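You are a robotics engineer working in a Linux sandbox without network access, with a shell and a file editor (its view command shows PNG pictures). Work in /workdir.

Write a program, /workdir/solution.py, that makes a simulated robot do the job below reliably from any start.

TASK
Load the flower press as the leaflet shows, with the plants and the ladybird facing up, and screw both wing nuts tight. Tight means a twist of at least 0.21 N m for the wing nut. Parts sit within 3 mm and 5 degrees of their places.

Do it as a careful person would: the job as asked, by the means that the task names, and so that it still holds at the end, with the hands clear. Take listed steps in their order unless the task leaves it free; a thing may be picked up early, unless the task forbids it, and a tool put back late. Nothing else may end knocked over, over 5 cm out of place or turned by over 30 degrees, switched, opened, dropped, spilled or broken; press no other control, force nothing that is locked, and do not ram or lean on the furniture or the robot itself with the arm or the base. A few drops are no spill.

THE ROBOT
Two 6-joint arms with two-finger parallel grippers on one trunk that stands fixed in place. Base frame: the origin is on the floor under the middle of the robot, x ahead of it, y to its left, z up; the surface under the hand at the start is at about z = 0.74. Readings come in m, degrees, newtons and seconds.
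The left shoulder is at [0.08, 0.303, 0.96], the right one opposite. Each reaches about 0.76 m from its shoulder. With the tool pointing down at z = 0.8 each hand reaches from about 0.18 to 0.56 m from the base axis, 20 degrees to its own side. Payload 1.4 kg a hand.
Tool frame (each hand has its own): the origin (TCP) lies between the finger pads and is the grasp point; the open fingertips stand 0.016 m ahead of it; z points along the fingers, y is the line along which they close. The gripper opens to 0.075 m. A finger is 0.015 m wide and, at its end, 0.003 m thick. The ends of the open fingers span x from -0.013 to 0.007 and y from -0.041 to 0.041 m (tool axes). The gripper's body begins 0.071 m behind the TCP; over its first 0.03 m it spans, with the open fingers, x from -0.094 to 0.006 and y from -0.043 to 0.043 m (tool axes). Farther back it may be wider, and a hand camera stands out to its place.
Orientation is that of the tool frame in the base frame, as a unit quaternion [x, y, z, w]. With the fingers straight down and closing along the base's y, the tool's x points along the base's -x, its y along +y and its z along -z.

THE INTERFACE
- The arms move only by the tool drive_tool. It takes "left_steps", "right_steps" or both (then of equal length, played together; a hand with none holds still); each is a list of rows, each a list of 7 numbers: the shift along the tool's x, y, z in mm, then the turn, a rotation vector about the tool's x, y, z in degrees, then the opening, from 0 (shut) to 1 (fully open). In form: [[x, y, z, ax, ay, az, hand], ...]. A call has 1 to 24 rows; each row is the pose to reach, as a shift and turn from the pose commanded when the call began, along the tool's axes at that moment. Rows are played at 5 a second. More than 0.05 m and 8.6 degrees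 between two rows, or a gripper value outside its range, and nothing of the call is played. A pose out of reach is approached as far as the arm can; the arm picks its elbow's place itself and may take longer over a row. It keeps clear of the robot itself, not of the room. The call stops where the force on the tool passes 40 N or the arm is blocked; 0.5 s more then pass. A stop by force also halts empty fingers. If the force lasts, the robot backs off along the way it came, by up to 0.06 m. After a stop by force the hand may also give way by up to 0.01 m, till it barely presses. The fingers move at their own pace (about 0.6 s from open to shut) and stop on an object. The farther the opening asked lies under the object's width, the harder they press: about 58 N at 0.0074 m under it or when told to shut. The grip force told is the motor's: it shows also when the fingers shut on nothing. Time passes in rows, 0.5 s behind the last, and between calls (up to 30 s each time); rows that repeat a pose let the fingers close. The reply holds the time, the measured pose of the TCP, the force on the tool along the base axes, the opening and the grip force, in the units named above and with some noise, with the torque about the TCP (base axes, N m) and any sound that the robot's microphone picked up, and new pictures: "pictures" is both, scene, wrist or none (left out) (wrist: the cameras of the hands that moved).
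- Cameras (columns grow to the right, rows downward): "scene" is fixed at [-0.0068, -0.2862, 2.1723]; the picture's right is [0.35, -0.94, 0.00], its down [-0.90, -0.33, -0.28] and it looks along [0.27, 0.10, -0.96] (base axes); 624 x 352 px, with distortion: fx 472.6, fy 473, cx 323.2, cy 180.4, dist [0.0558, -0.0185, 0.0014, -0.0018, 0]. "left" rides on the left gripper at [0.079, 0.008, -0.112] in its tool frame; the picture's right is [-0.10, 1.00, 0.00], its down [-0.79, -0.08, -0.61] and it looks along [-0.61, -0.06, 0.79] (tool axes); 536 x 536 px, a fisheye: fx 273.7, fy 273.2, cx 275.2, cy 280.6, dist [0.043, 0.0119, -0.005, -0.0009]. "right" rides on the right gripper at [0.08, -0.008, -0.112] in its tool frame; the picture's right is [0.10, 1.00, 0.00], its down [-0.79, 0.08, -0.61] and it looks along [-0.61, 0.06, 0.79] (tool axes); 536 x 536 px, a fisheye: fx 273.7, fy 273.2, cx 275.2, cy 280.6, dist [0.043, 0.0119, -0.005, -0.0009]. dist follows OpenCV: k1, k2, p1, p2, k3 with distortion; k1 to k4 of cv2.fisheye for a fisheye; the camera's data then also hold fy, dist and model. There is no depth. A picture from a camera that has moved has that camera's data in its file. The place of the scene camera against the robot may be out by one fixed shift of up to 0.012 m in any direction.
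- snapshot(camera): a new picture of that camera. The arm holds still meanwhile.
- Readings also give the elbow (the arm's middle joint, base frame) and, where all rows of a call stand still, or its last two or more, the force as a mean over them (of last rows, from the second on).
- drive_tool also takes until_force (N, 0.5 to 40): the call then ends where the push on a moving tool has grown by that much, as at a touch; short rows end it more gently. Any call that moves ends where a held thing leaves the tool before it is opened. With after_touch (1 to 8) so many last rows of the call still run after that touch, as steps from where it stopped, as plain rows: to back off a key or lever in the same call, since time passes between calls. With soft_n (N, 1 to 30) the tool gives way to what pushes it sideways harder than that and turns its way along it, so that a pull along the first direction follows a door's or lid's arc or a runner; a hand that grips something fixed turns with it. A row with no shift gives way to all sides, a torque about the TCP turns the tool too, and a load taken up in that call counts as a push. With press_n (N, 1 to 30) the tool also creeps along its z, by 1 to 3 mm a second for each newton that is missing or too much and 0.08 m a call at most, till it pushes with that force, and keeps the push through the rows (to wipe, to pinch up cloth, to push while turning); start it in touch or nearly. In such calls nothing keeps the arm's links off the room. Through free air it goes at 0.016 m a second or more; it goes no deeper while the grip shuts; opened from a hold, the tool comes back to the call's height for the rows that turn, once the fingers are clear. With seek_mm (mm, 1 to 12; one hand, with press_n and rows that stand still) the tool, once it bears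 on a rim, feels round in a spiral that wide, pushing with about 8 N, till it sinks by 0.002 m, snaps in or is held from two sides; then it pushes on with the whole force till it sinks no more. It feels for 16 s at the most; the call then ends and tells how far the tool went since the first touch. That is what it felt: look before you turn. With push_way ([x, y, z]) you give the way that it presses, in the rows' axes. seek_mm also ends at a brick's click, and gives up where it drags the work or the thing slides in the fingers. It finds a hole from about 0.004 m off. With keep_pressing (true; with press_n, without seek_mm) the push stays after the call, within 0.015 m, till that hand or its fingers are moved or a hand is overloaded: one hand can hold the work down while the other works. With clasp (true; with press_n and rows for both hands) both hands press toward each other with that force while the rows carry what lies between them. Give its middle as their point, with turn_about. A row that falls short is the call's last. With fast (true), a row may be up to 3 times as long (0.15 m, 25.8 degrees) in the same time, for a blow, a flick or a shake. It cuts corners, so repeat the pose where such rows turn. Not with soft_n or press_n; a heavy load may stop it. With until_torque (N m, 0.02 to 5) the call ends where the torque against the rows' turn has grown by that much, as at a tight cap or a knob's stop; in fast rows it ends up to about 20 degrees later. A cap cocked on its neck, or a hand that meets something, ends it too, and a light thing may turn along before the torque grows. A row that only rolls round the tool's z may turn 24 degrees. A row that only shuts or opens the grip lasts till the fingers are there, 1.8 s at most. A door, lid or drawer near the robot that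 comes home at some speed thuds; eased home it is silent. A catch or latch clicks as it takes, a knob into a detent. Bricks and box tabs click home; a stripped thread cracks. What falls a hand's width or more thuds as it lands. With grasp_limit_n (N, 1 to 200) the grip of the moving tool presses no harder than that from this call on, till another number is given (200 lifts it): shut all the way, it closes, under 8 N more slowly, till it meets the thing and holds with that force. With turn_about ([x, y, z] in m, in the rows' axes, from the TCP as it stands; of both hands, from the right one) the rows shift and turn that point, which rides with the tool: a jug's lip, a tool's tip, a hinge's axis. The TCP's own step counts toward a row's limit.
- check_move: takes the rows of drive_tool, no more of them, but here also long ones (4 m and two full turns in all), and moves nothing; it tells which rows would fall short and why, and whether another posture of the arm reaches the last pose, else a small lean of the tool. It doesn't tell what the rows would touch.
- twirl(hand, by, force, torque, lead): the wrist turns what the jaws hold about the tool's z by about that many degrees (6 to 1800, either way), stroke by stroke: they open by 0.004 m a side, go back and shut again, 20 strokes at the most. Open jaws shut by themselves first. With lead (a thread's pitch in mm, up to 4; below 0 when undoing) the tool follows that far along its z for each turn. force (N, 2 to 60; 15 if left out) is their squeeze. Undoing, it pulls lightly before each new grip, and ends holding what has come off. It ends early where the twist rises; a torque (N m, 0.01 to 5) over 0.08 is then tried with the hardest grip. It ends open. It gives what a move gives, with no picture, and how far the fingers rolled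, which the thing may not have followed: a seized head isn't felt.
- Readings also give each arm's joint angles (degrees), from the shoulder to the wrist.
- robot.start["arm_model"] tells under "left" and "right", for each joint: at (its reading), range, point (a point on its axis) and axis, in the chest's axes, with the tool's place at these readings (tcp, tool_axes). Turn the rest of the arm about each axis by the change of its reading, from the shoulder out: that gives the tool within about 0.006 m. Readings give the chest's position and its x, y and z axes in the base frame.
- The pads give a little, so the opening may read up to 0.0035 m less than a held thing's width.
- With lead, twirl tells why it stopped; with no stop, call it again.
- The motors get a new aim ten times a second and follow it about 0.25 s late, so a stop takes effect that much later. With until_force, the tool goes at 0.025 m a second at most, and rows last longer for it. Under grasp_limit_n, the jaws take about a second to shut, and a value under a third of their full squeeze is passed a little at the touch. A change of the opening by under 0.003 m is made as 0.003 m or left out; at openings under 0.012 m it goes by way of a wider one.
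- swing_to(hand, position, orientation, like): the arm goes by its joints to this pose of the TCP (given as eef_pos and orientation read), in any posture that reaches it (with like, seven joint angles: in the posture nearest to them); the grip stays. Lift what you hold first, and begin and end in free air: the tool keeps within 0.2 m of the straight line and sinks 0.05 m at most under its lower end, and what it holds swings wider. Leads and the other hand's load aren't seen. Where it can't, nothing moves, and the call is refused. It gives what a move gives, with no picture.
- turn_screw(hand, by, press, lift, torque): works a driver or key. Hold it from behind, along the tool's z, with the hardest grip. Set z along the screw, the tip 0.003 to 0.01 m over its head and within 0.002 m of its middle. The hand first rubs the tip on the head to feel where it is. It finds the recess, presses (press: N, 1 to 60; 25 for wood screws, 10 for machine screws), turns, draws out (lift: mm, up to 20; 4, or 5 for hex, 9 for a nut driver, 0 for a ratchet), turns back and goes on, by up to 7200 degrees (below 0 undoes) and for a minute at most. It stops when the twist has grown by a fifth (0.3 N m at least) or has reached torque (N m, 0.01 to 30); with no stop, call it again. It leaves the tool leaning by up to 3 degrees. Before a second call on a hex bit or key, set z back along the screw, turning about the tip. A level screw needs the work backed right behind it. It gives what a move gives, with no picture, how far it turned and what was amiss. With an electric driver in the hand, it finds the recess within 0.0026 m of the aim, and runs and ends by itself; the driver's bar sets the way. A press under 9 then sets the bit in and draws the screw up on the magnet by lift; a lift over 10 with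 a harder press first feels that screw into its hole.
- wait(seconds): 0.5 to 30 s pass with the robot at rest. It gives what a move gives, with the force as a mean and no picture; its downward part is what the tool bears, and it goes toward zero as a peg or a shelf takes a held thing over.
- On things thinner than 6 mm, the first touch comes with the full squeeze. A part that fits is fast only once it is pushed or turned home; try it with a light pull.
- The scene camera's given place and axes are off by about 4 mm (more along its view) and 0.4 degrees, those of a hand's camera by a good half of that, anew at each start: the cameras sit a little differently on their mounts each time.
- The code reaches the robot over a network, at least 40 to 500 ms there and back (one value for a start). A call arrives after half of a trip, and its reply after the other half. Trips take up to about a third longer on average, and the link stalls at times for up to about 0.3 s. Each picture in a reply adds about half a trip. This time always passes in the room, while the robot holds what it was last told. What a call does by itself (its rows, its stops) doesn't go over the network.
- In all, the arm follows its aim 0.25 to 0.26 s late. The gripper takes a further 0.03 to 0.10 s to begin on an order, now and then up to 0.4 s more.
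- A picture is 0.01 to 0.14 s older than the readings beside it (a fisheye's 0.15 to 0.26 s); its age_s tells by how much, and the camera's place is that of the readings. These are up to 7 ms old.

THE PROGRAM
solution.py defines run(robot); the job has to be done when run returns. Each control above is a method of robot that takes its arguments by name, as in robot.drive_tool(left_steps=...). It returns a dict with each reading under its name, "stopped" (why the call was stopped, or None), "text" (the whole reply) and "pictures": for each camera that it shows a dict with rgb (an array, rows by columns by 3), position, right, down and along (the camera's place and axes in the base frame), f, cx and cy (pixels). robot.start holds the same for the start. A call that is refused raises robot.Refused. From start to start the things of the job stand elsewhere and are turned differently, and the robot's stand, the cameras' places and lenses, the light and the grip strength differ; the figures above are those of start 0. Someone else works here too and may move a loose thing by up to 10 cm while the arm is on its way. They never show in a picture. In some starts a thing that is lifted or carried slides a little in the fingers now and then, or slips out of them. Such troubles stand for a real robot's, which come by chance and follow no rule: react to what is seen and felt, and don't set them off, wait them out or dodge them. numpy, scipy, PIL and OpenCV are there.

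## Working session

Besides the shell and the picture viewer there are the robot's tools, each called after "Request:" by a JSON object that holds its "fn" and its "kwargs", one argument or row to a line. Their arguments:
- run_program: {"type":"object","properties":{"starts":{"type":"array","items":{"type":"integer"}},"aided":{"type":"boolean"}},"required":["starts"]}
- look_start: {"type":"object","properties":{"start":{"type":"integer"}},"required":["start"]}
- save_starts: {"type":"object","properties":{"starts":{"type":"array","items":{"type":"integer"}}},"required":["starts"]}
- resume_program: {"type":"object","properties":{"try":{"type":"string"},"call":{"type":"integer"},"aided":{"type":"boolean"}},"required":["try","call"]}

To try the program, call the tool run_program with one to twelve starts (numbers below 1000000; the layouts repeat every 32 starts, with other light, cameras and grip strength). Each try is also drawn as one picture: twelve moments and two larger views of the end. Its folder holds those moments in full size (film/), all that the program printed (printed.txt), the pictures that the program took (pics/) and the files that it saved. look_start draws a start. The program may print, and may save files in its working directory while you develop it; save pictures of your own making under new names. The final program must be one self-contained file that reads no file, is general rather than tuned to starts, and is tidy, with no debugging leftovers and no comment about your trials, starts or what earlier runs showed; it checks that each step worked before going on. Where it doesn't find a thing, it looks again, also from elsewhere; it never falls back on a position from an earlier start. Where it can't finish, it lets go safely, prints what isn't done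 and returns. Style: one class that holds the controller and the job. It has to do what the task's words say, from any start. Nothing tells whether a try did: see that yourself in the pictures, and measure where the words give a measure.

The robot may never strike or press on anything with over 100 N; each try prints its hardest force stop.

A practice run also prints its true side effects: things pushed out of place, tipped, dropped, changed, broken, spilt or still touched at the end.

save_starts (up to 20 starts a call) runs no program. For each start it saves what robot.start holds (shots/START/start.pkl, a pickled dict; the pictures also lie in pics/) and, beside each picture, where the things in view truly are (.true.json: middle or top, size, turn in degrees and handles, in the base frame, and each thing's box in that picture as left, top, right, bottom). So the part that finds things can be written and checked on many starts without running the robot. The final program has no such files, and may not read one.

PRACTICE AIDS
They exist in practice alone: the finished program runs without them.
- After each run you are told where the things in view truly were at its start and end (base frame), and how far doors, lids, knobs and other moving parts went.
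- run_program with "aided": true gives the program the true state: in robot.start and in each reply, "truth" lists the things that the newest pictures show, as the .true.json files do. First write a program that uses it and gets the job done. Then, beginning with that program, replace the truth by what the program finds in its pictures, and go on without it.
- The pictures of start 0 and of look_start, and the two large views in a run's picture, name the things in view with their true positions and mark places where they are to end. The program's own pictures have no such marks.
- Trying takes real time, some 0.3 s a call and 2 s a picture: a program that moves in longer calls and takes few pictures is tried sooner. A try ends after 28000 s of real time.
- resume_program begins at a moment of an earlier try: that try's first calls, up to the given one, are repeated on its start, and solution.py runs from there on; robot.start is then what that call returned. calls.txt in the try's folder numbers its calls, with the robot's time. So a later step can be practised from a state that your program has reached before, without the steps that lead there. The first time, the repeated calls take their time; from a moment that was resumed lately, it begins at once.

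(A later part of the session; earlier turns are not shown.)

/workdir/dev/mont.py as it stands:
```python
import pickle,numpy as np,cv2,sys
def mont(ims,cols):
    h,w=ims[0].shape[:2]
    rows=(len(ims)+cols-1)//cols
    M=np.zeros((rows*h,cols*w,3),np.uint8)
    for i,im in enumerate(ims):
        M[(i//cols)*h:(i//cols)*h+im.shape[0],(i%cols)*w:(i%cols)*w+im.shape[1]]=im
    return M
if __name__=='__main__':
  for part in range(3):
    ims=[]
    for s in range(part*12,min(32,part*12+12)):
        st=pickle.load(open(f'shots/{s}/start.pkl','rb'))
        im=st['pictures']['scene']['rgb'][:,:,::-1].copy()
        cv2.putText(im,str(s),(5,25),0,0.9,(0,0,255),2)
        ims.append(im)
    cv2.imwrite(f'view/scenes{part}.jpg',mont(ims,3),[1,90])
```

```bash
cd /workdir; ls runs/004_start0 runs/004_start0/pics; cut -c1-400 runs/004_start0/printed.txt; cut -c1-300 runs/004_start0/calls.txt
```

```text
runs/004_start0:
calls.txt
film
film.png
pics
printed.txt
solution.py

runs/004_start0/pics:
000_left.json
000_left.png
000_right.json
000_right.png
000_scene.json
000_scene.png
001_right.json
001_right.png
002_right.json
002_right.png
003_right.json
003_right.png
005_right.json
005_right.png
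006_right.json
006_right.png
008_right.json
008_right.png
009_right.json
009_right.png
010_right.json
010_right.png
012_right.json
012_right.png
013_right.json
013_right.png
014_right.json
014_right.png
017_right.json
017_right.png
019_right.json
019_right.png
020_right.json
020_right.png
/workdir/runs/004_start0 ['.link', 'solution.py', 'printed.txt', 'pics'] True 3.13.15 (main, Aug  5 2026, 12:25:43) [GCC 15.3.0] 2
[{'name': 'flower press base', 'centre': [0.423, -0.284, 0.762], 'size': [0.165, 0.054, 0.045], 'yaw': 166.0, 'tilt': 0, 'foot_top_z': [0.74, 0.785]}, {'name': 'daisy blotter', 'centre': [0.424, -0.038, 0.753], 'size': [0.165, 0.054, 0.003], 'yaw': -100.0, 'tilt': 0, 'foot_top_z': [0.752, 0.755]}, {'name': 'corrugated card', 'centre': [0.411, -0.466, 0.754], 'size': [0.165, 0.054, 0.004], 'yaw': -
go [ 0.45 -0.33  0.93] err [-6.  -4.2  3.2] [-0.7   0.36  0.05] [-5.4, -0.5, -1.4] None 2.1
time: 2.1
left_eef_pos: [0.3158, 0.3478, 0.9526]
left_orientation: [-0.005, 1.0, 0.004, -0.01]
left_contact_force: [-0.3, -0.5, 0.4]
left_mean force: [0.1, -0.1, 0.19]
left_ft_torque: [0.0, -0.01, 0.01]
left_width: 0.0751
left_grip_force: 0.1
left_joint angles: [-8.8, 8.2, 0.0, 102.3, 70.6, 90.7, -8.2]
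left_elbow: [0.1169, 0.3089, 1.221]
right_eef_pos: [0.444, -0.3342, 0.9332]
right_orientation: [-0.001, 0.996, -0.006, 0.084]
right_contact_force: [-5.4, -0.5, -1.4]
right_mean force: [-4.7, -0.13, -0.98]
right_ft_torque: [-0.05, 0.03, 0.07]
right_width: 0.0751
right_grip_force: 0.1
right_joint angles: [-4.6, 26.3, 0.0, 81.8, 62.2, 89.9, -4.7]
right_elbow: [0.197, -0.3109, 1.197]
right joints allow a turn about the tool's z of: [120.0, -110.0]
chest position: [0.0002, 0.0, 0.96]
chest axes: [[1.0, 0.0, 0.0], [0.0, 1.0, 0.0], [0.0, 0.0, 1.0]]
dict_keys(['stopped', 'text', 'time', 'left_eef_pos', 'left_orientation', 'left_contact_force', 'left_mean force', 'left_ft_torque', 'left_width', 'left_grip_force', 'left_joint angles', 'left_elbow', 'right_eef_pos', 'right_orientation', 'right_contact_force', 'right_mean force', 'right_ft_torque', 'right_width', 'right_grip_force', 'right_joint angles', 'right_elbow', "right joints allow a turn 
go [ 0.55 -0.33  0.93] err [-7.1 -5.1  4.6] [-0.78  0.29 -0.17] [-5.5, -0.4, -1.8] None 4.3
go [ 0.53 -0.33  1.  ] err [ 0.5  0.7 -5. ] [-0.46  1.25  0.15] [3.4, 0.5, 2.2] None 6.7
go [ 0.4  -0.33  0.95] err [47.8  0.8 21. ] [  0.53 -35.    -0.65] [-6.0, 0.5, -1.7] None 9.5
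go [ 0.43  -0.284  0.83 ] err [107.3  -4.7  45.9] [ -0.9  -32.24  -0.95] [3.8, 0.5, -0.7] None 13.3
go [ 0.43  -0.284  0.8  ] err [119.7  -2.7  60.1] [ -0.58 -33.03  -0.64] [-4.9, -0.1, 0.1] None 14.9
go [ 0.43  -0.284  0.86 ] err [99.5 -2.7 52.5] [ -0.22 -34.89  -0.47] [2.2, 0.4, 0.3] None 16.7
go [ 0.302 -0.557  0.86 ] err [113.1  -0.6 -17.7] [ -1.35 -33.92   0.42] [-3.8, 2.7, 0.5] None 20.8
go [ 0.302 -0.557  0.79 ] err [148.7   3.4  -4.8] [  0.65 -33.8   -0.04] [-3.5, 3.1, 1.6] None 22.7
go [ 0.31  -0.557  0.77 ] err [158.4   3.6   2.4] [  0.65 -33.81   0.07] [-4.2, 1.8, 2.0] None 24.3
go [ 0.302 -0.557  0.79 ] err [152.9   3.6 -19. ] [  1.58 -32.97  -0.64] [3.1, -2.6, -1.3] None 28.5
go [ 0.302 -0.557  0.79 ] err [155.1   0.   -3.1] [ -1.37 -34.05   1.  ] [-3.0, 3.8, 2.0] None 32.5
go [ 0.302 -0.557  0.79 ] err [157.7  -1.5  -2.1] [ -1.43 -33.88   1.06] [-0.3, 1.4, 1.6] None 36.4
go [ 0.35 -0.5   0.85] err [115.4  -2.5   2. ] [  0.81 -34.08  -0.81] [3.8, -3.5, -1.4] None 40.8
go [ 0.411 -0.466  0.79 ] err [1.29e+02 1.00e-01 5.59e+01] [  0.51 -33.57   0.43] [-5.7, 2.2, 0.0] None 44.7
[{'name': 'flower press base', 'centre': [0.423, -0.284, 0.762], 'size': [0.165, 0.054, 0.045], 'yaw': 166.0, 'tilt': 0, 'foot_top_z': [0.74, 0.785]}, {'name': 'daisy blotter', 'centre': [0.424, -0.038, 0.753], 'size': [0.165, 0.054, 0.003], 'yaw': -100.0, 'tilt': 0, 'foot_top_z': [0.752, 0.755]}, {'name': 'corrugated card', 'centre': [0.445, -0.484, 0.756], 'size': [0.165, 0.054, 0.004], 'yaw': -
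1 2.1 s drive_tool
2 4.3 s drive_tool
3 6.7 s drive_tool
4 9.5 s drive_tool
5 13.3 s drive_tool
6 14.9 s drive_tool
7 16.7 s drive_tool
8 20.8 s drive_tool
9 22.7 s drive_tool
10 24.3 s drive_tool
11 28.5 s drive_tool
12 32.5 s drive_tool
13 36.4 s drive_tool
14 40.8 s drive_tool
15 44.7 s drive_tool
```

View /workdir/runs/004_start0/film.png

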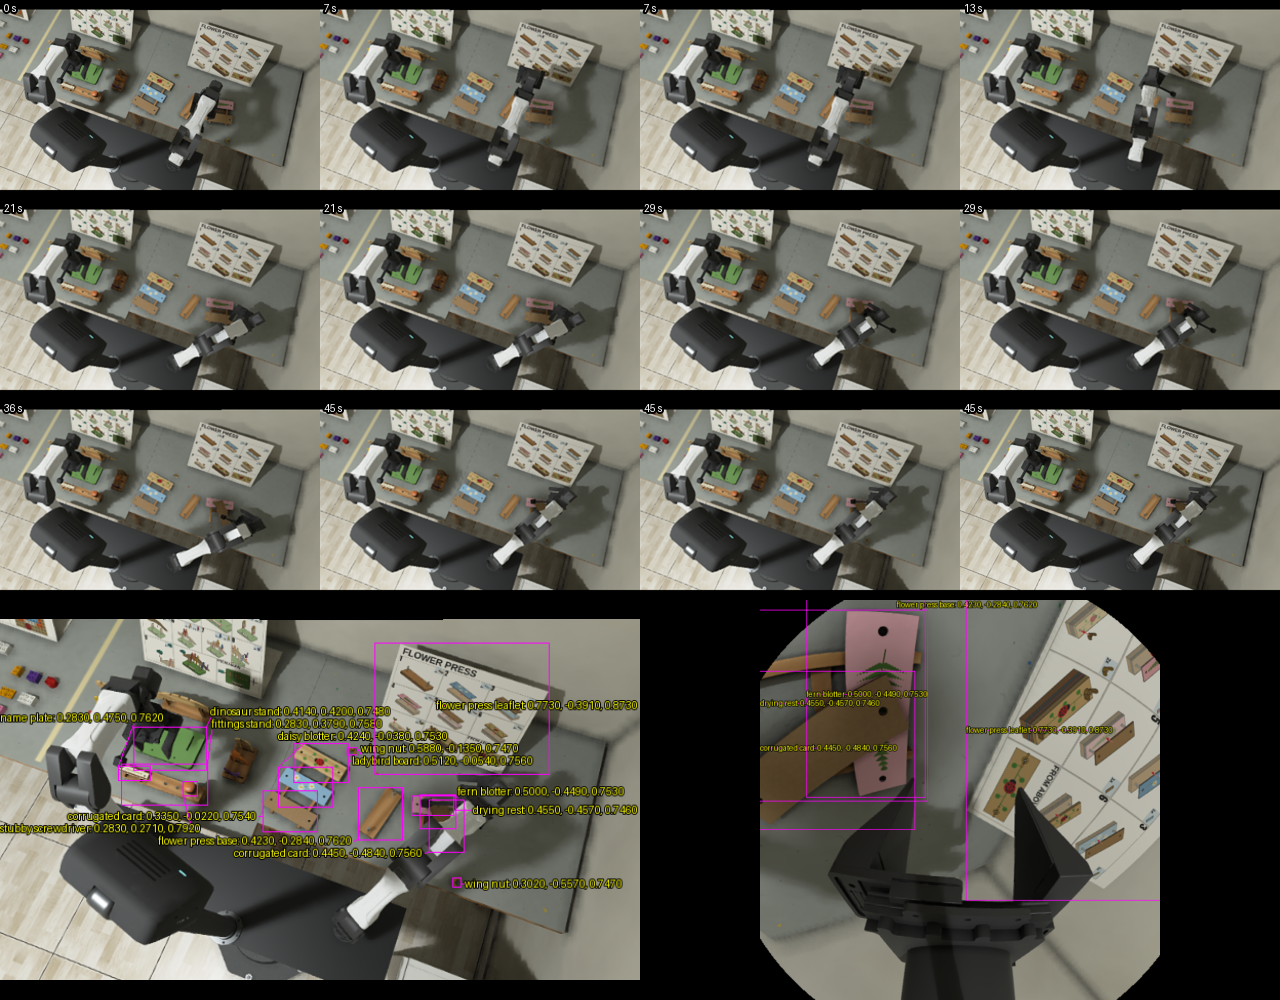

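```bash
cd /workdir; cat > dev/cam.py <<'E'
import numpy as np, cv2, json
def load(path):
    c=json.load(open(path.replace('.png','.json')))
    c={k:(np.array(v) if isinstance(v,list) else v) for k,v in c.items()}
    c['rgb']=cv2.imread(path)[:,:,::-1].copy()
    return c
def project(c,P):
    P=np.asarray(P,float)
    Rm=np.array([c['right'],c['down'],c['along']])
    q=(P-c['position'])@Rm.T
    if c['model']=='fisheye':
        r=np.hypot(q[...,0],q[...,1]); th=np.arctan2(r,q[...,2]); k=c['dist']
        td=th*(1+k[0]*th**2+k[1]*th**4+k[2]*th**6+k[3]*th**8)
        s=td/np.maximum(r,1e-12)
        return np.stack([c['f']*q[...,0]*s+c['cx'],c['fy']*q[...,1]*s+c['cy']],-1)
    x=q[...,0]/q[...,2];y=q[...,1]/q[...,2];k1,k2,p1,p2,k3=c['dist'];r2=x*x+y*y
    f=1+k1*r2+k2*r2*r2+k3*r2**3
    return np.stack([c['f']*(x*f+2*p1*x*y+p2*(r2+2*x*x))+c['cx'],c['fy']*(y*f+p1*(r2+2*y*y)+2*p2*x*y)+c['cy']],-1)
def warp(c,o,u,v,w,h):
    X,Y=np.meshgrid(np.arange(w)-w/2,np.arange(h)-h/2)
    P=np.array(o)+X[...,None]*np.array(u)+Y[...,None]*np.array(v)
    m=project(c,P).astype(np.float32)
    return cv2.remap(c['rgb'],m[...,0],m[...,1],cv2.INTER_CUBIC)
E
python3 -c "
import sys;sys.path.insert(0,'dev')
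from cam import *
from mont import mont
ims=[]
for n in ['001','002','019','020']:
    c=load(f'runs/004_start0/pics/{n}_right.png')
    im=warp(c,[0.755,-0.391,0.873],[0,-0.00055,0],np.array([-0.45,0,-0.89])*0.00055,900,640)
    ims.append(im[:,:,::-1])
cv2.imwrite('view/a.jpg',mont(ims,2),[1,92])
"
```

```text
(no output)
```

View /workdir/view/a.jpg

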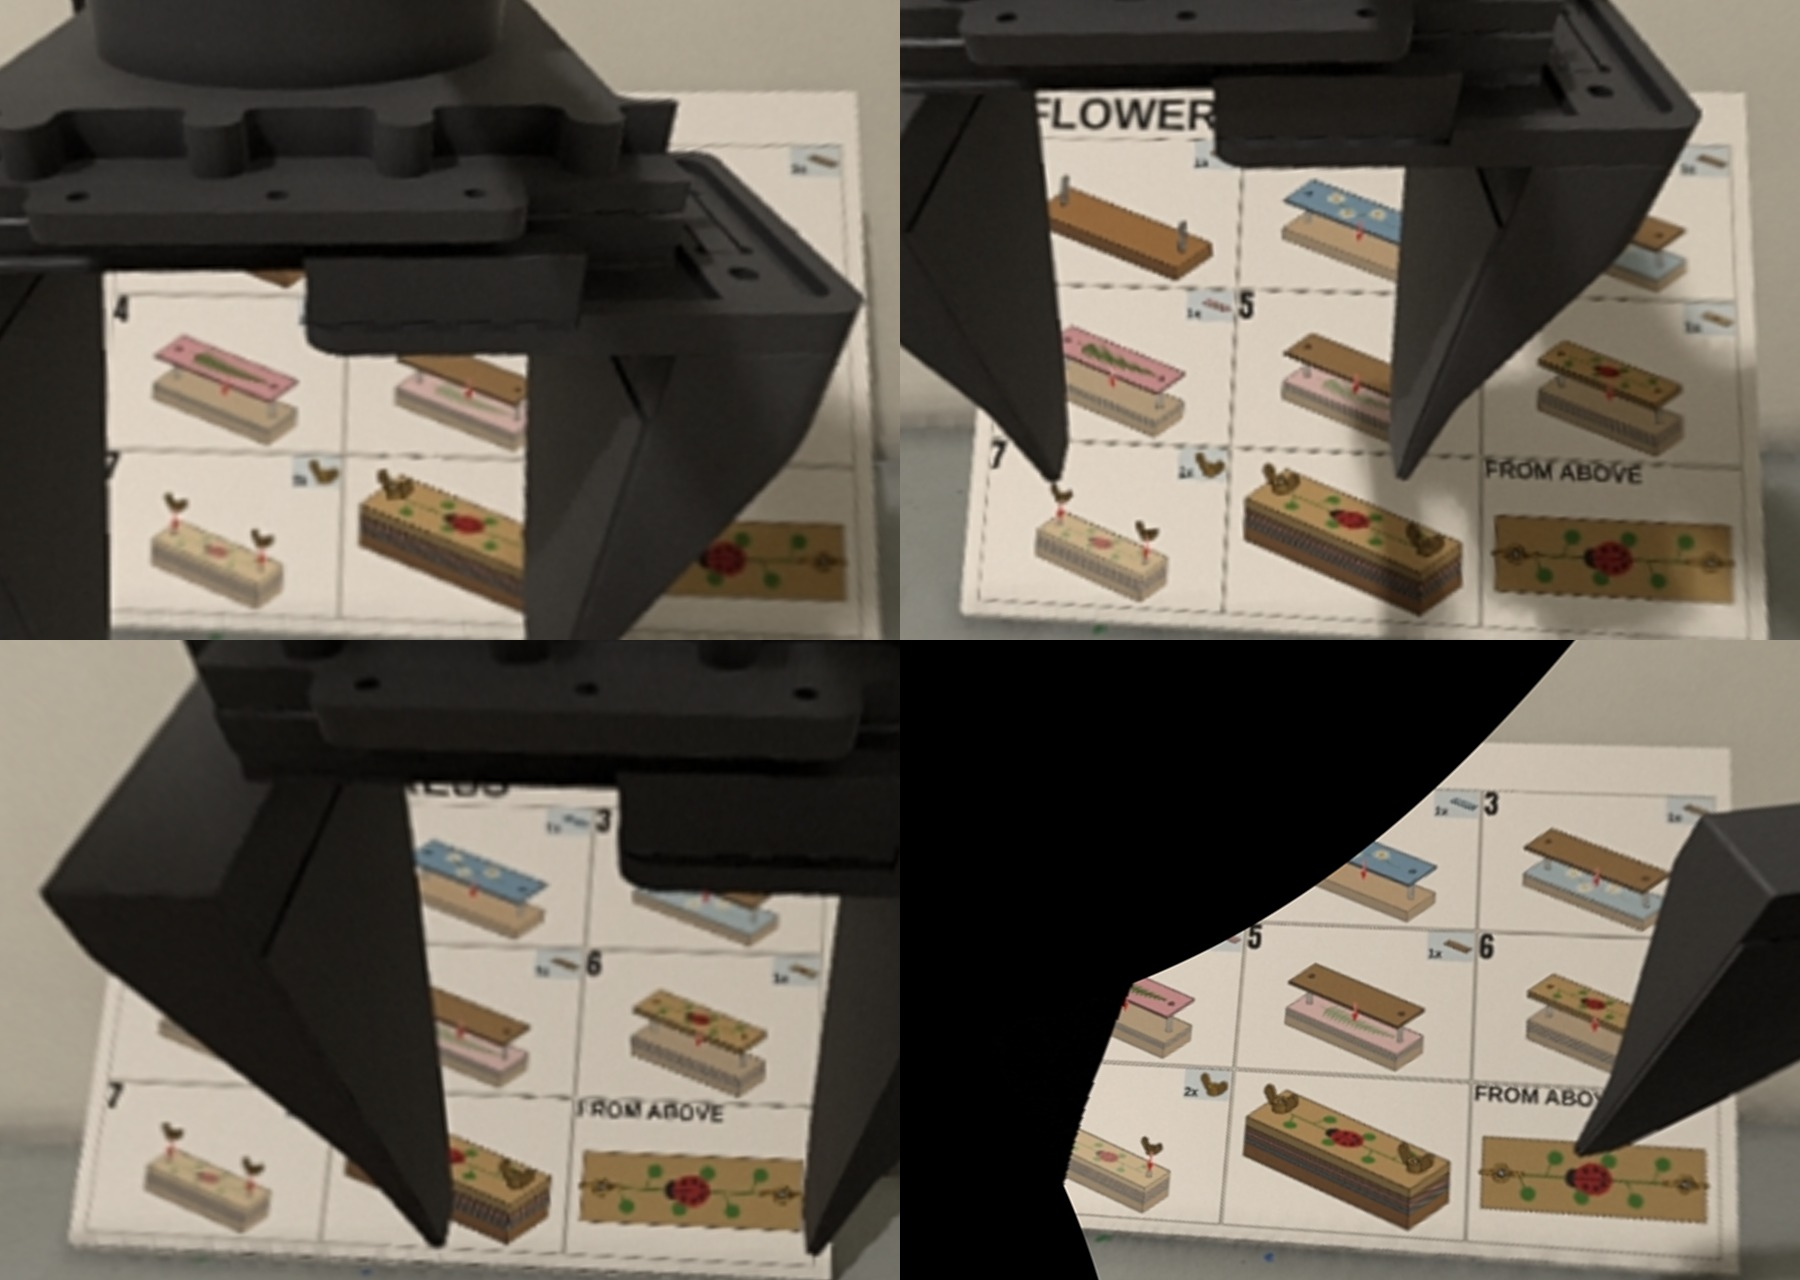

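```bash
cd /workdir; cat > dev/kin0.py <<'E'
import pickle,numpy as np
from scipy.spatial.transform import Rotation as Rot
np.set_printoptions(precision=4,suppress=True,linewidth=150)
def zero(m,ref):
    at=np.array(m['at']);P=np.array(m['point']);A=np.array(m['axis'])
    T=np.eye(4);out=[]
    for i in range(7):
        if i==2: continue
        out.append((T[:3,:3]@P[i]+T[:3,3],T[:3,:3]@A[i]))
        R=Rot.from_rotvec(A[i]/np.linalg.norm(A[i])*np.radians(ref[i]-at[i])).as_matrix()
        Ti=np.eye(4);Ti[:3,:3]=R;Ti[:3,3]=P[i]-R@P[i]
        T=T@Ti
    return out,T[:3,:3]@np.array(m['tcp'])+T[:3,3],T[:3,:3]@np.array(m['tool_axes']).T
for s in [0,1,14]:
    st=pickle.load(open(f'shots/{s}/start.pkl','rb'))
    for h in ['left','right']:
        o,t,R=zero(st['arm_model'][h],[0,0,0,90,0,90,0])
        print(s,h)
        if s==0 or h=='right':
          for p,a in o: print('  ',p,a)
        print('  tcp',t,R.ravel())
E
python3 dev/kin0.py
```

```text
0 left
   [ 0.06    0.3    -0.0409] [ 0.  0. -1.]
   [0.08   0.2999 0.    ] [0.0001 1.     0.    ]
   [0.08  0.3   0.264] [0.0001 1.     0.    ]
   [0.3251 0.3    0.324 ] [ 0.0001  1.     -0.    ]
   [0.399  0.3    0.3634] [-0.  0.  1.]
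   [0.4343 0.3    0.3239] [-1.      0.0001 -0.    ]
  tcp [0.5653 0.3    0.2799] [ 0.      0.0001  1.      0.      1.     -0.0001 -1.      0.      0.    ]
0 right
   [ 0.06   -0.3    -0.0409] [0. 0. 1.]
   [ 0.08 -0.3  -0.  ] [-0.  1.  0.]
   [ 0.08  -0.3    0.264] [-0.  1. -0.]
   [ 0.325  -0.2999  0.324 ] [-0.  1.  0.]
   [ 0.399  -0.3     0.3635] [ 0.0001  0.     -1.    ]
   [ 0.4343 -0.3     0.324 ] [ 1.     -0.      0.0001]
  tcp [ 0.5653 -0.3     0.28  ] [ 0.0001  0.0001  1.      0.0001  1.     -0.     -1.      0.0001  0.0001]
1 left
  tcp [0.5653 0.3    0.2799] [-0.0001  0.0001  1.      0.0001  1.     -0.0001 -1.      0.0001 -0.0001]
1 right
   [ 0.06   -0.3    -0.0409] [0. 0. 1.]
   [ 0.08   -0.2999  0.    ] [-0.  1.  0.]
   [ 0.08  -0.3    0.264] [-0.  1. -0.]
   [ 0.325 -0.3    0.324] [-0.  1.  0.]
   [ 0.3991 -0.3     0.3635] [-0.0002 -0.     -1.    ]
   [ 0.4343 -0.3     0.324 ] [ 1.      0.     -0.0002]
  tcp [ 0.5654 -0.3     0.28  ] [-0.0002 -0.0001  1.      0.      1.      0.     -1.      0.     -0.0002]
14 left
  tcp [0.5652 0.3    0.28  ] [ 0.0002  0.0001  1.      0.      1.     -0.0001 -1.      0.      0.0002]
14 right
   [ 0.06   -0.3    -0.0409] [0. 0. 1.]
   [ 0.0799 -0.3     0.    ] [-0.0001  1.      0.    ]
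   [ 0.08  -0.3    0.264] [-0.0001  1.      0.    ]
   [ 0.325  -0.3     0.3241] [-0.0001  1.      0.    ]
   [ 0.3989 -0.3     0.3636] [ 0.0001  0.0001 -1.    ]
   [ 0.4343 -0.3     0.3241] [1.     0.0001 0.0001]
  tcp [ 0.5653 -0.3     0.2801] [ 0.0001 -0.0001  1.      0.0001  1.      0.0001 -1.      0.0001  0.0001]
```

```bash
cd /workdir; cat > dev/kin.py <<'E'
import numpy as np
from scipy.spatial.transform import Rotation as Rot
D=np.diag([-1.,1,-1])
def Rx(a): c,s=np.cos(np.radians(a)),np.sin(np.radians(a)); return np.array([[1,0,0],[0,c,-s],[0,s,c]])
def Ry(a): c,s=np.cos(np.radians(a)),np.sin(np.radians(a)); return np.array([[c,0,s],[0,1,0],[-s,0,c]])
def Rz(a): c,s=np.cos(np.radians(a)),np.sin(np.radians(a)); return np.array([[c,-s,0],[s,c,0],[0,0,1]])
R0=np.array([[0,0,1.],[0,1,0],[-1,0,0]])
LO=np.array([-148,-88,2,-88,2,-118.]);HI=np.array([173,118,175,88,178,118.])
def fk(q,h='right'):
    s=1 if h=='right' else -1
    A=Rz(s*q[0]); a3=q[1]+q[2]-90; a4=a3+q[3]
    w=np.array([0.02,0,0])+Ry(q[1])@[0,0,0.264]+Ry(a3)@[0.245,0,0.06]+Ry(a4)@[0.074,0,0]
    R=A@Ry(a4)@Rz(-s*(q[4]-90))@Rx(s*q[5])@R0
    return np.array([0.06,-0.3*s,0.96])+A@w+R@[0.044,0,0.1663],R
def ik(p,R,h='right'):
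    s=1 if h=='right' else -1
    w=np.asarray(p)-R@[0.044,0,0.1663]-[0.06,-0.3*s,0.96]
    q1=np.degrees(np.arctan2(w[1],w[0])); M=Rz(-q1)@R@R0.T
    z=M[:,0]; a4=np.degrees(np.arctan2(-z[2],z[0])); b=np.degrees(np.arcsin(np.clip(z[1],-1,1)))
    N=Rz(-b)@Ry(-a4)@M; q6=np.degrees(np.arctan2(N[2,1],N[1,1]))
    r=np.hypot(w[0],w[1])-0.02-0.074*np.cos(np.radians(a4)); zz=w[2]+0.074*np.sin(np.radians(a4))
    L1=0.264;L2=np.hypot(0.245,0.06); c=(r*r+zz*zz-L1*L1-L2*L2)/(2*L1*L2)
    if abs(c)>1: return None
    e=np.arccos(c); q2=np.degrees(np.arctan2(r,zz)-np.arctan2(L2*np.sin(e),L1+L2*np.cos(e)))
    q3=np.degrees(e+np.arctan2(0.06,0.245))
    return np.array([s*q1,q2,q3,a4-(q2+q3-90),90-s*b,s*q6])
def margin(q):
    if q is None: return -99
    lo=LO.copy(); lo[2]=13.8
    return min((q-lo).min(),(HI-q).min())
if __name__=='__main__':
    import pickle,json
    for s in [0,1,14]:
        st=pickle.load(open(f'shots/{s}/start.pkl','rb'))
        for h in ['left','right']:
            p=st[h+'_eef_pos'];R=Rot.from_quat(st[h+'_orientation']).as_matrix()
            print(np.round(ik(p,R,h),2),st['arm_model'][h]['at'],np.round(fk(np.delete(st['arm_model'][h]['at'],2),h)[0]-p,4))
E
python3 dev/kin.py
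cat > dev/truth.py <<'E'
import json
def things(s):
    th={}
    for c in ['scene','right','left']:
        for t in json.load(open(f'/workdir/shots/{s%32}/pics/000_{c}.true.json'))['things']:
            th[(t['name'],tuple(t['centre']))]=t
    return list(th.values())
E
cat > dev/reach.py <<'E'
import sys;sys.path.insert(0,'dev')
from kin import *;from truth import *
def best(t,h):
    b=None
    c=np.array(t['centre']);c[2]=0.76
    for flip in (0,180):
      for pitch in range(-40,41,10):
        for off in (0,-.02,.02,-.04,.04):
          for roll in (0,-5,5):
            F=Rz(t['yaw']+flip)
            R=F@Rx(roll)@Ry(pitch)@D
            p=c+F@[off,0,0]
            if pitch>30: continue
            ok=all(margin(q:=ik(p+[0,0,dz],R,h))>4 and q[2]>30 for dz in (0,0.04))
            cost=abs(pitch)/10+abs(off)*50+abs(roll)/2
            if ok and (b is None or cost<b[0]): b=(cost,pitch,off,roll)
    return b
for s in range(32):
    o=[]
    for t in sorted(things(s),key=lambda t:(t['name'],t['centre'][1])):
        if any(w in t['name'] for w in ['base','blotter','card','lady']):
            r=np.hypot(t['centre'][0]-.06,t['centre'][1]+.3)
            b=best(t,'right')
            if b and b[0]==0: continue
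            bl=best(t,'left')
            o.append(f"{t['name'][:6]} r{r:.3f} R{b[1:] if b else None} L{bl[1:] if bl else None}")
    print(s,' | '.join(o))
E
python3 dev/reach.py
```

```text
[ -8.8    8.18 102.26  70.62  90.62  -8.22] [-8.84, 8.16, 0.0, 102.27, 70.62, 90.64, -8.21] [-0.0001  0.0002  0.0001]
[-8.88  9.97 99.18 71.06 90.15 -9.8 ] [-8.93, 9.95, 0.0, 99.19, 71.02, 90.09, -9.85] [ 0.0001 -0.0001  0.    ]
[50.98 30.09 71.38 78.26 90.52 50.29] [51.0, 30.05, 0.0, 71.39, 78.22, 90.52, 50.26] [-0.     -0.0001  0.0002]
[-12.57   8.41 101.    70.71  90.5  -13.25] [-12.58, 8.38, 0.0, 101.07, 70.62, 90.46, -13.32] [ 0.0001 -0.     -0.0002]
[ -8.79   8.24 101.8   71.07  90.28  -8.1 ] [-8.85, 8.14, 0.0, 101.91, 71.0, 90.21, -8.18] [-0.0002  0.0001 -0.    ]
[-62.58  21.08  84.73  73.84  90.31 -61.89] [-62.6, 20.97, 0.0, 84.85, 73.77, 90.28, -61.92] [-0.0001  0.0002  0.0001]
0 ladybi r0.515 R(-10, 0, 0) L(20, 0, 0)
1 ladybi r0.566 R(20, 0.02, 0) L(-30, 0, 0)
2 daisy  r0.526 R(-20, 0, 0) L(20, 0, -5) | fern b r0.596 RNone LNone | ladybi r0.592 R(-40, 0, 0) LNone
3 
4 
5 corrug r0.514 R(-10, 0, 0) LNone | fern b r0.568 R(-30, 0, 0) LNone | ladybi r0.582 RNone L(-40, -0.04, 0)
6 corrug r0.519 R(-10, 0, 0) LNone | daisy  r0.504 R(-10, 0, 0) L(0, 0.02, 0) | fern b r0.566 R(-30, 0, 0) LNone | ladybi r0.575 R(20, 0.04, 0) LNone
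7 fern b r0.551 RNone LNone | flower r0.498 R(-10, 0, 0) LNone | ladybi r0.552 R(10, 0, 0) L(-40, -0.02, 0)
8 daisy  r0.531 R(-20, 0, 0) L(10, 0.02, 0) | fern b r0.605 RNone LNone | ladybi r0.605 R(30, 0.04, 0) LNone
9 daisy  r0.554 R(0, 0.02, 5) L(-40, -0.02, 0) | fern b r0.548 R(0, 0.02, 0) LNone | ladybi r0.642 RNone LNone
10 fern b r0.566 RNone LNone | ladybi r0.607 RNone L(-40, -0.04, 0)
11 
12 daisy  r0.518 R(-10, 0, 0) L(30, 0.02, 0) | fern b r0.570 R(10, 0, -5) LNone | ladybi r0.595 R(20, 0, 5) LNone
13 
14 daisy  r0.531 R(0, 0, 5) L(-30, 0, 0) | ladybi r0.621 RNone L(-40, -0.02, 0)
15 ladybi r0.565 RNone L(-30, 0, 0)
16 
17 daisy  r0.557 R(10, 0.02, 0) L(20, 0.02, 0) | ladybi r0.635 RNone LNone
18 daisy  r0.506 R(-10, 0, 0) LNone | fern b r0.586 RNone LNone | flower r0.510 R(-10, 0, 0) LNone | ladybi r0.577 R(20, 0.04, 0) LNone
19 fern b r0.523 R(-10, 0, 0) LNone | ladybi r0.556 R(10, 0, 0) L(30, 0.02, 0)
20 daisy  r0.518 R(0, 0.02, 0) L(20, 0.04, 0) | fern b r0.618 RNone LNone | ladybi r0.597 R(30, 0, 5) LNone
21 fern b r0.533 R(0, 0, 5) LNone | ladybi r0.551 R(10, 0, 0) L(-40, -0.04, 0)
22 fern b r0.590 RNone LNone | ladybi r0.566 RNone LNone
23 daisy  r0.507 R(-10, 0, 0) L(0, 0, 0) | ladybi r0.572 R(-30, 0, 0) LNone
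24 
25 daisy  r0.539 R(0, 0.02, 0) L(-40, 0, 0) | ladybi r0.624 RNone LNone
26 fern b r0.530 R(0, 0, 5) LNone | ladybi r0.499 R(-10, 0, 0) LNone
27 fern b r0.561 R(10, 0.02, 0) LNone | flower r0.524 R(-20, 0, 0) LNone | ladybi r0.591 R(30, 0.04, 5) LNone
28 ladybi r0.522 R(-10, 0, 0) L(20, 0.02, -5)
29 fern b r0.575 RNone LNone | ladybi r0.615 RNone LNone
30 fern b r0.517 R(-10, 0, 0) LNone | ladybi r0.520 R(-10, 0, 0) L(30, 0, -5)
31 corrug r0.531 R(0, 0.02, 0) LNone | daisy  r0.606 RNone L(-40, -0.02, 0) | fern b r0.611 RNone LNone | flower r0.514 R(-10, 0, 0) LNone | ladybi r0.696 RNone LNone
```

```bash
cd /workdir; cat > dev/rob.py <<'E'
import numpy as np, pickle
from kin import *
np.set_printoptions(precision=4,suppress=True,linewidth=170)
class Arm:
    def __init__(s,robot,h='right'):
        s.robot=robot;s.h=h;s.last=robot.start;s.log=[]
        s.p,s.R=s.meas();s.g=min(1,s.last[h+'_width']/0.075)
    def meas(s):
        return np.array(s.last[s.h+'_eef_pos']),Rot.from_quat(s.last[s.h+'_orientation']).as_matrix()
    def go(s,p,R=None,g=None,pic='none',step=30,hold=2,tag='',**kw):
        R=s.R if R is None else R; p=np.array(p,float)
        g=s.g if g is None else g
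        q=ik(p,R,s.h)
        if margin(q)<0.5: raise RuntimeError(f'unreachable {p} {q}')
        q0=ik(s.p,s.R,s.h)
        dr=Rot.from_matrix(s.R.T@R).as_rotvec(degrees=True)
        n=int(max(1,np.ceil(np.linalg.norm(p-s.p)*1000/step),np.ceil(max(np.linalg.norm(dr),abs(q-q0).max())/7)))
        way=[]
        for i in range(1,n+1):
            t=i/n
            Ri=fk(q0+(q-q0)*t,s.h)[1] if np.linalg.norm(dr)>30 else s.R@Rot.from_rotvec(dr*t,degrees=True).as_matrix()
            way.append((s.p+(p-s.p)*t,Ri))
        way+=[way[-1]]*hold
        while way:
            part,way=way[:24],way[24:]
            rows=[list(s.R.T@(pi-s.p)*1000)+list(Rot.from_matrix(s.R.T@Ri).as_rotvec(degrees=True))+[g] for pi,Ri in part]
            r=s.robot.drive_tool(**{s.h+'_steps':rows},pictures=pic if not way else 'none',**kw)
            s.last=r; s.p,s.R=part[-1]; s.g=g
            if r['stopped']:
                s.p,s.R=s.meas();break
        pm,Rm=s.meas()
        qm=np.delete(r[s.h+'_joint angles'],2)
        print(tag,'go',np.round(p,4),'err',np.round((pm-p)*1000,1),np.round(Rot.from_matrix(Rm@R.T).as_rotvec(degrees=True),1),'dq',np.round(qm-q,1),'F',r[s.h+'_contact_force'],'w',r[s.h+'_width'],r[s.h+'_grip_force'],r['stopped'],r['time'])
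        s.log.append(dict(tag=tag,p=p,R=R,q=q,r=r))
        return r
    def save(s,name='log.pkl'): pickle.dump(s.log,open(name,'wb'))
E
cat > solution.py <<'E'
import sys;sys.path.insert(0,'/workdir/dev')
from rob import *
def run(robot):
    a=Arm(robot)
    W='wrist'
    a.go([0.43,-0.284,0.90],Rz(-14)@D,pic=W)
    a.go([0.43,-0.284,0.83],Rz(-14)@D,pic=W)
    a.go([0.423,-0.284,0.79],Rz(-14)@D,pic=W)
    a.go([0.43,-0.284,0.84],Rz(-14)@D)
    a.go([0.43,-0.284,0.83],Rz(76)@Ry(-25)@D,pic=W)
    a.go([0.43,-0.254,0.81],Rz(76)@Ry(-35)@D,pic=W)
    a.go([0.43,-0.284,0.86],Rz(0)@D)
    a.go([0.302,-0.557,0.86],Rz(-14)@D,pic=W)
    a.go([0.37,-0.574,0.775],Rz(-14)@D,pic=W)
    a.go([0.36,-0.574,0.775],Rz(-14)@Ry(-38)@D,pic=W)
    a.go([0.302,-0.557,0.80],Rz(-14)@D)
    a.go([0.302,-0.557,0.80],Rz(50)@D)
    a.go([0.315,-0.53,0.78],Rz(50)@Ry(-30)@D,pic=W)
    a.go([0.302,-0.557,0.80],Rz(-14)@D)
    a.go([0.302,-0.557,0.80],Rz(-104)@D)
    a.go([0.285,-0.625,0.775],Rz(-104)@D,pic=W)
    a.go([0.29,-0.60,0.775],Rz(-104)@Ry(-38)@D,pic=W)
    a.go([0.35,-0.5,0.85],Rz(-79)@D,pic=W)
    a.go([0.411,-0.466,0.79],Rz(-79)@D,pic=W)
    a.go([0.411,-0.466,0.85],Rz(-79)@D)
    a.go([0.44,-0.46,0.80],Rz(0)@Ry(-25)@D,pic=W)
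    a.go([0.44,-0.3,0.85],Rz(0)@D,g=0,pic=W)
    a.go([0.44,-0.04,0.83],Rz(80)@D,g=0.5,pic=W)
    a.save()
E
```

```text
(no output)
```

Request:
{"fn": "run_program", "kwargs": {
  "starts": [0],
  "aided": true
}}

```text
start 0: the program ran to its end; ended at 64 s after 23 calls; force stops 0; side effects: none; picture: runs/005_start0/film.png
truly, at the start (base frame, m): flower press base middle [0.423, -0.284, 0.762], turned 166.0 degrees; daisy blotter middle [0.424, -0.038, 0.753], turned -100.0 degrees; corrugated card middle [0.411, -0.466, 0.754], turned -79.0 degrees; fern blotter middle [0.5, -0.449, 0.753], turned -79.0 degrees; corrugated card middle [0.335, -0.022, 0.754], turned -100.0 degrees; ladybird board middle [0.512, -0.054, 0.756], turned -100.0 degrees; wing nut middle [0.588, -0.135, 0.747], turned -91.0 degrees; wing nut middle [0.302, -0.557, 0.747], turned -14.0 degrees; stubby screwdriver middle [0.283, 0.271, 0.792], turned 86.0 degrees; cross screw middle [0.283, 0.33, 0.752], turned 110.0 degrees; cross screw middle [0.283, 0.37, 0.752], turned 90.0 degrees; fittings stand middle [0.283, 0.379, 0.758], turned -90.0 degrees; name plate middle [0.283, 0.475, 0.762], turned -90.0 degrees; dinosaur stand middle [0.414, 0.42, 0.748], turned -90.0 degrees; orange rib middle [0.428, 0.185, 0.793], turned 0.0 degrees; tail spike piece middle [0.382, 0.185, 0.768], turned 0.0 degrees
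truly, at the end (base frame, m): flower press base middle [0.423, -0.284, 0.762], turned 166.0 degrees; daisy blotter middle [0.424, -0.038, 0.753], turned -100.0 degrees; corrugated card middle [0.411, -0.466, 0.754], turned -79.0 degrees; fern blotter middle [0.5, -0.449, 0.753], turned -79.0 degrees; corrugated card middle [0.335, -0.022, 0.754], turned -100.0 degrees; ladybird board middle [0.512, -0.054, 0.756], turned -100.0 degrees; wing nut middle [0.588, -0.135, 0.747], turned -91.0 degrees; wing nut middle [0.302, -0.557, 0.747], turned -14.0 degrees; drying rest middle [0.424, -0.038, 0.746], turned -100.0 degrees; stubby screwdriver middle [0.283, 0.271, 0.792], turned 86.0 degrees; cross screw middle [0.283, 0.33, 0.752], turned 110.0 degrees; cross screw middle [0.283, 0.37, 0.752], turned 90.0 degrees; fittings stand middle [0.283, 0.379, 0.758], turned -90.0 degrees; orange rib middle [0.428, 0.185, 0.793], turned 0.0 degrees; short leg frame middle [0.474, 0.185, 0.786], turned 0.0 degrees; name plate middle [0.283, 0.475, 0.762], turned -90.0 degrees
 -1.8  1.1] [-1.1 -0.3  0.2] dq [ 0.3 -0.1 -0.3  0.2  1.1 -0.1] F [1.2, -0.2, 0.2] w 0.0751 0.1 None 13.5
 go [ 0.43  -0.284  0.86 ] err [-0.4 -1.7  4. ] [ 0.9 -0.8  0.2] dq [-0.6 -1.2  0.9 -0.4 -0.9 -0.8] F [-4.6, 0.1, -0.8] w 0.0751 0.1 None 17.3
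 go [ 0.302 -0.557  0.86 ] err [0.2 1.7 2.8] [-0.6 -0.7 -0.5] dq [ 0.1 -1.2  1.  -0.7  0.   0.5] F [-2.7, 3.6, 0.5] w 0.0751 0.0 None 20.8
 go [ 0.37  -0.574  0.775] err [-4.   0.5  5.2] [ 0.1 -0.   0.2] dq [-0.3 -1.3  1.1  0.2 -0.1 -0.5] F [-4.3, 2.8, 2.0] w 0.0751 0.2 None 23.0
 go [ 0.36  -0.574  0.775] err [-1.9  3.6 -8.9] [ 1.2  1.6 -0.3] dq [ 0.3  1.6 -0.7  1.1  0.6  0.3] F [3.6, -1.9, -2.3] w 0.0751 0.1 None 26.2
 go [ 0.302 -0.557  0.8  ] err [0.3 0.3 3.2] [-0.  -1.  -0.8] dq [-0.3 -1.   0.7 -0.4 -0.6  0.5] F [-2.5, 2.4, -0.9] w 0.0751 0.0 None 29.2
 go [ 0.302 -0.557  0.8  ] err [-2.7  0.6 -6.8] [ 1.4  0.8 -1.3] dq [-0.4  1.7 -0.9  0.8 -0.6  0.8] F [2.5, -2.7, -0.7] w 0.0751 0.0 None 32.5
 go [ 0.315 -0.53   0.78 ] err [-0.3 -1.1  3. ] [-1.1  0.1 -0.2] dq [ 0.3 -1.   0.6 -0.6  0.8  0.5] F [-0.4, 2.8, 1.4] w 0.0751 0.1 None 34.8
 go [ 0.302 -0.557  0.8  ] err [-0.6 -0.4  3.7] [ 0.1 -0.9 -0.1] dq [-0.5 -1.1  0.6 -0.2 -0.7 -0.4] F [-4.5, 2.2, 0.2] w 0.0751 0.0 None 38.4
 go [ 0.302 -0.557  0.8  ] err [ 1.6  4.2 -6.2] [1.3 0.3 1.1] dq [ 0.4  1.6 -0.7  0.5 -0.5 -0.7] F [3.7, -3.3, -2.0] w 0.0751 0.0 None 42.3
 go [ 0.285 -0.625  0.775] err [2.8 1.4 3.9] [-0.6 -0.9 -0.2] dq [ 0.3 -1.2  1.  -0.8 -0.4  0.5] F [-1.7, 4.1, 1.1] w 0.0751 0.0 None 44.1
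 go [ 0.29  -0.6    0.775] err [-2.5  3.6 -8.1] [1.9 0.7 0.4] dq [-0.2  1.3 -0.5  0.8 -1.1 -0.4] F [2.5, -3.6, -2.1] w 0.0751 0.1 None 46.7
 go [ 0.35 -0.5   0.85] err [-2.  -4.   1.7] [-1.2 -0.2 -1. ] dq [-0.4 -0.9  0.8 -0.8  0.8  0.6] F [-1.5, 0.8, -0.2] w 0.0751 0.0 None 49.5
 go [ 0.411 -0.466  0.79 ] err [-5.3 -0.5  3.6] [-0.4  0.4  0.2] dq [-0.2 -1.1  1.   0.3  0.6 -0.4] F [-3.3, 2.3, 1.6] w 0.0751 0.1 None 51.8
 go [ 0.411 -0.466  0.85 ] err [-4.6 -0.9 -8.5] [-0.1  1.   0.1] dq [-0.2  0.6  1.  -0.8  0.6 -0.3] F [-0.1, 0.2, -1.1] w 0.0751 0.1 None 53.6
 go [ 0.44 -0.46  0.8 ] err [-4.9 -2.5 -7.3] [ 0.4  1.5 -1.2] dq [-0.5  1.2 -0.3  0.5  0.5  0.6] F [3.4, -2.2, -1.4] w 0.0751 0.1 None 57.3
 go [ 0.44 -0.3   0.85] err [-0.3  1.8  3.7] [ 0.7 -1.   0.7] dq [ 0.  -1.3  1.1 -0.8 -0.7 -0.6] F [-5.0, 0.2, -0.6] w 0.0 44.2 None 60.0
 go [ 0.44 -0.04  0.83] err [0.  1.7 6.2] [ 1.  -0.3 -0.6] dq [-0.  -1.1  0.5 -0.3 -0.6  0.6] F [-5.9, -4.0, -0.2] w 0.0381 0.0 None 63.8
```

```bash
cd /workdir; cat > dev/show.py <<'E'
import sys,pickle,cv2,numpy as np
sys.path.insert(0,'/workdir/dev')
from mont import mont
L=[l for l in pickle.load(open(sys.argv[1]+'/log.pkl','rb')) if l['r'].get('pictures')]
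idx=[int(x) for x in sys.argv[2].split(',')] if len(sys.argv)>2 and sys.argv[2]!='all' else range(len(L))
cols=int(sys.argv[3]) if len(sys.argv)>3 else 3
ims=[]
for i in idx:
  for k,c in L[i]['r']['pictures'].items():
    if k=='scene': continue
    im=c['rgb'][:,:,::-1].copy(); cv2.putText(im,f"{i} {L[i]['tag']}",(5,20),0,0.6,(0,255,255),2); ims.append(im)
cv2.imwrite('/workdir/view/a.jpg',mont(ims,cols),[1,92]); print(len(L))
E
python3 dev/show.py runs/005_start0 1,2,3,4,6,7,8,9,10,12,14,15 4; head -5 runs/005_start0/printed.txt
```

```text
16
 go [ 0.43  -0.284  0.9  ] err [-3.8 -1.7  3.1] [0.  0.2 0.2] dq [-0.2 -0.7  0.6  0.4 -0.1 -0.4] F [-5.5, -0.9, -1.1] w 0.0751 0.1 None 2.1
 go [ 0.43  -0.284  0.83 ] err [ 3.7 -1.7  8.7] [ 0.1 -0.8  0.2] dq [-0.2 -0.8 -0.9  0.9 -0.1 -0.4] F [0.6, -0.8, 1.0] w 0.0751 0.0 None 4.1
 go [ 0.423 -0.284  0.79 ] err [ 3.9 -1.6  7. ] [ 0.1 -0.8  0.1] dq [-0.3 -0.8 -0.5  0.5 -0.1 -0.4] F [0.4, -0.1, 1.5] w 0.0751 0.1 None 5.9
 go [ 0.43  -0.284  0.84 ] err [-4.4 -1.4 -9.1] [0.  1.2 0.1] dq [-0.2  0.9  0.9 -0.7 -0.1 -0.3] F [0.6, -0.2, -0.8] w 0.0751 0.1 None 7.7
 go [ 0.43  -0.284  0.83 ] err [-1.7  0.3 -6.4] [-0.9  1.4 -0.2] dq [ 0.4  1.3 -0.5  0.3  0.9  0.6] F [5.0, -0.3, -1.0] w 0.0751 0.1 None 11.7
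```

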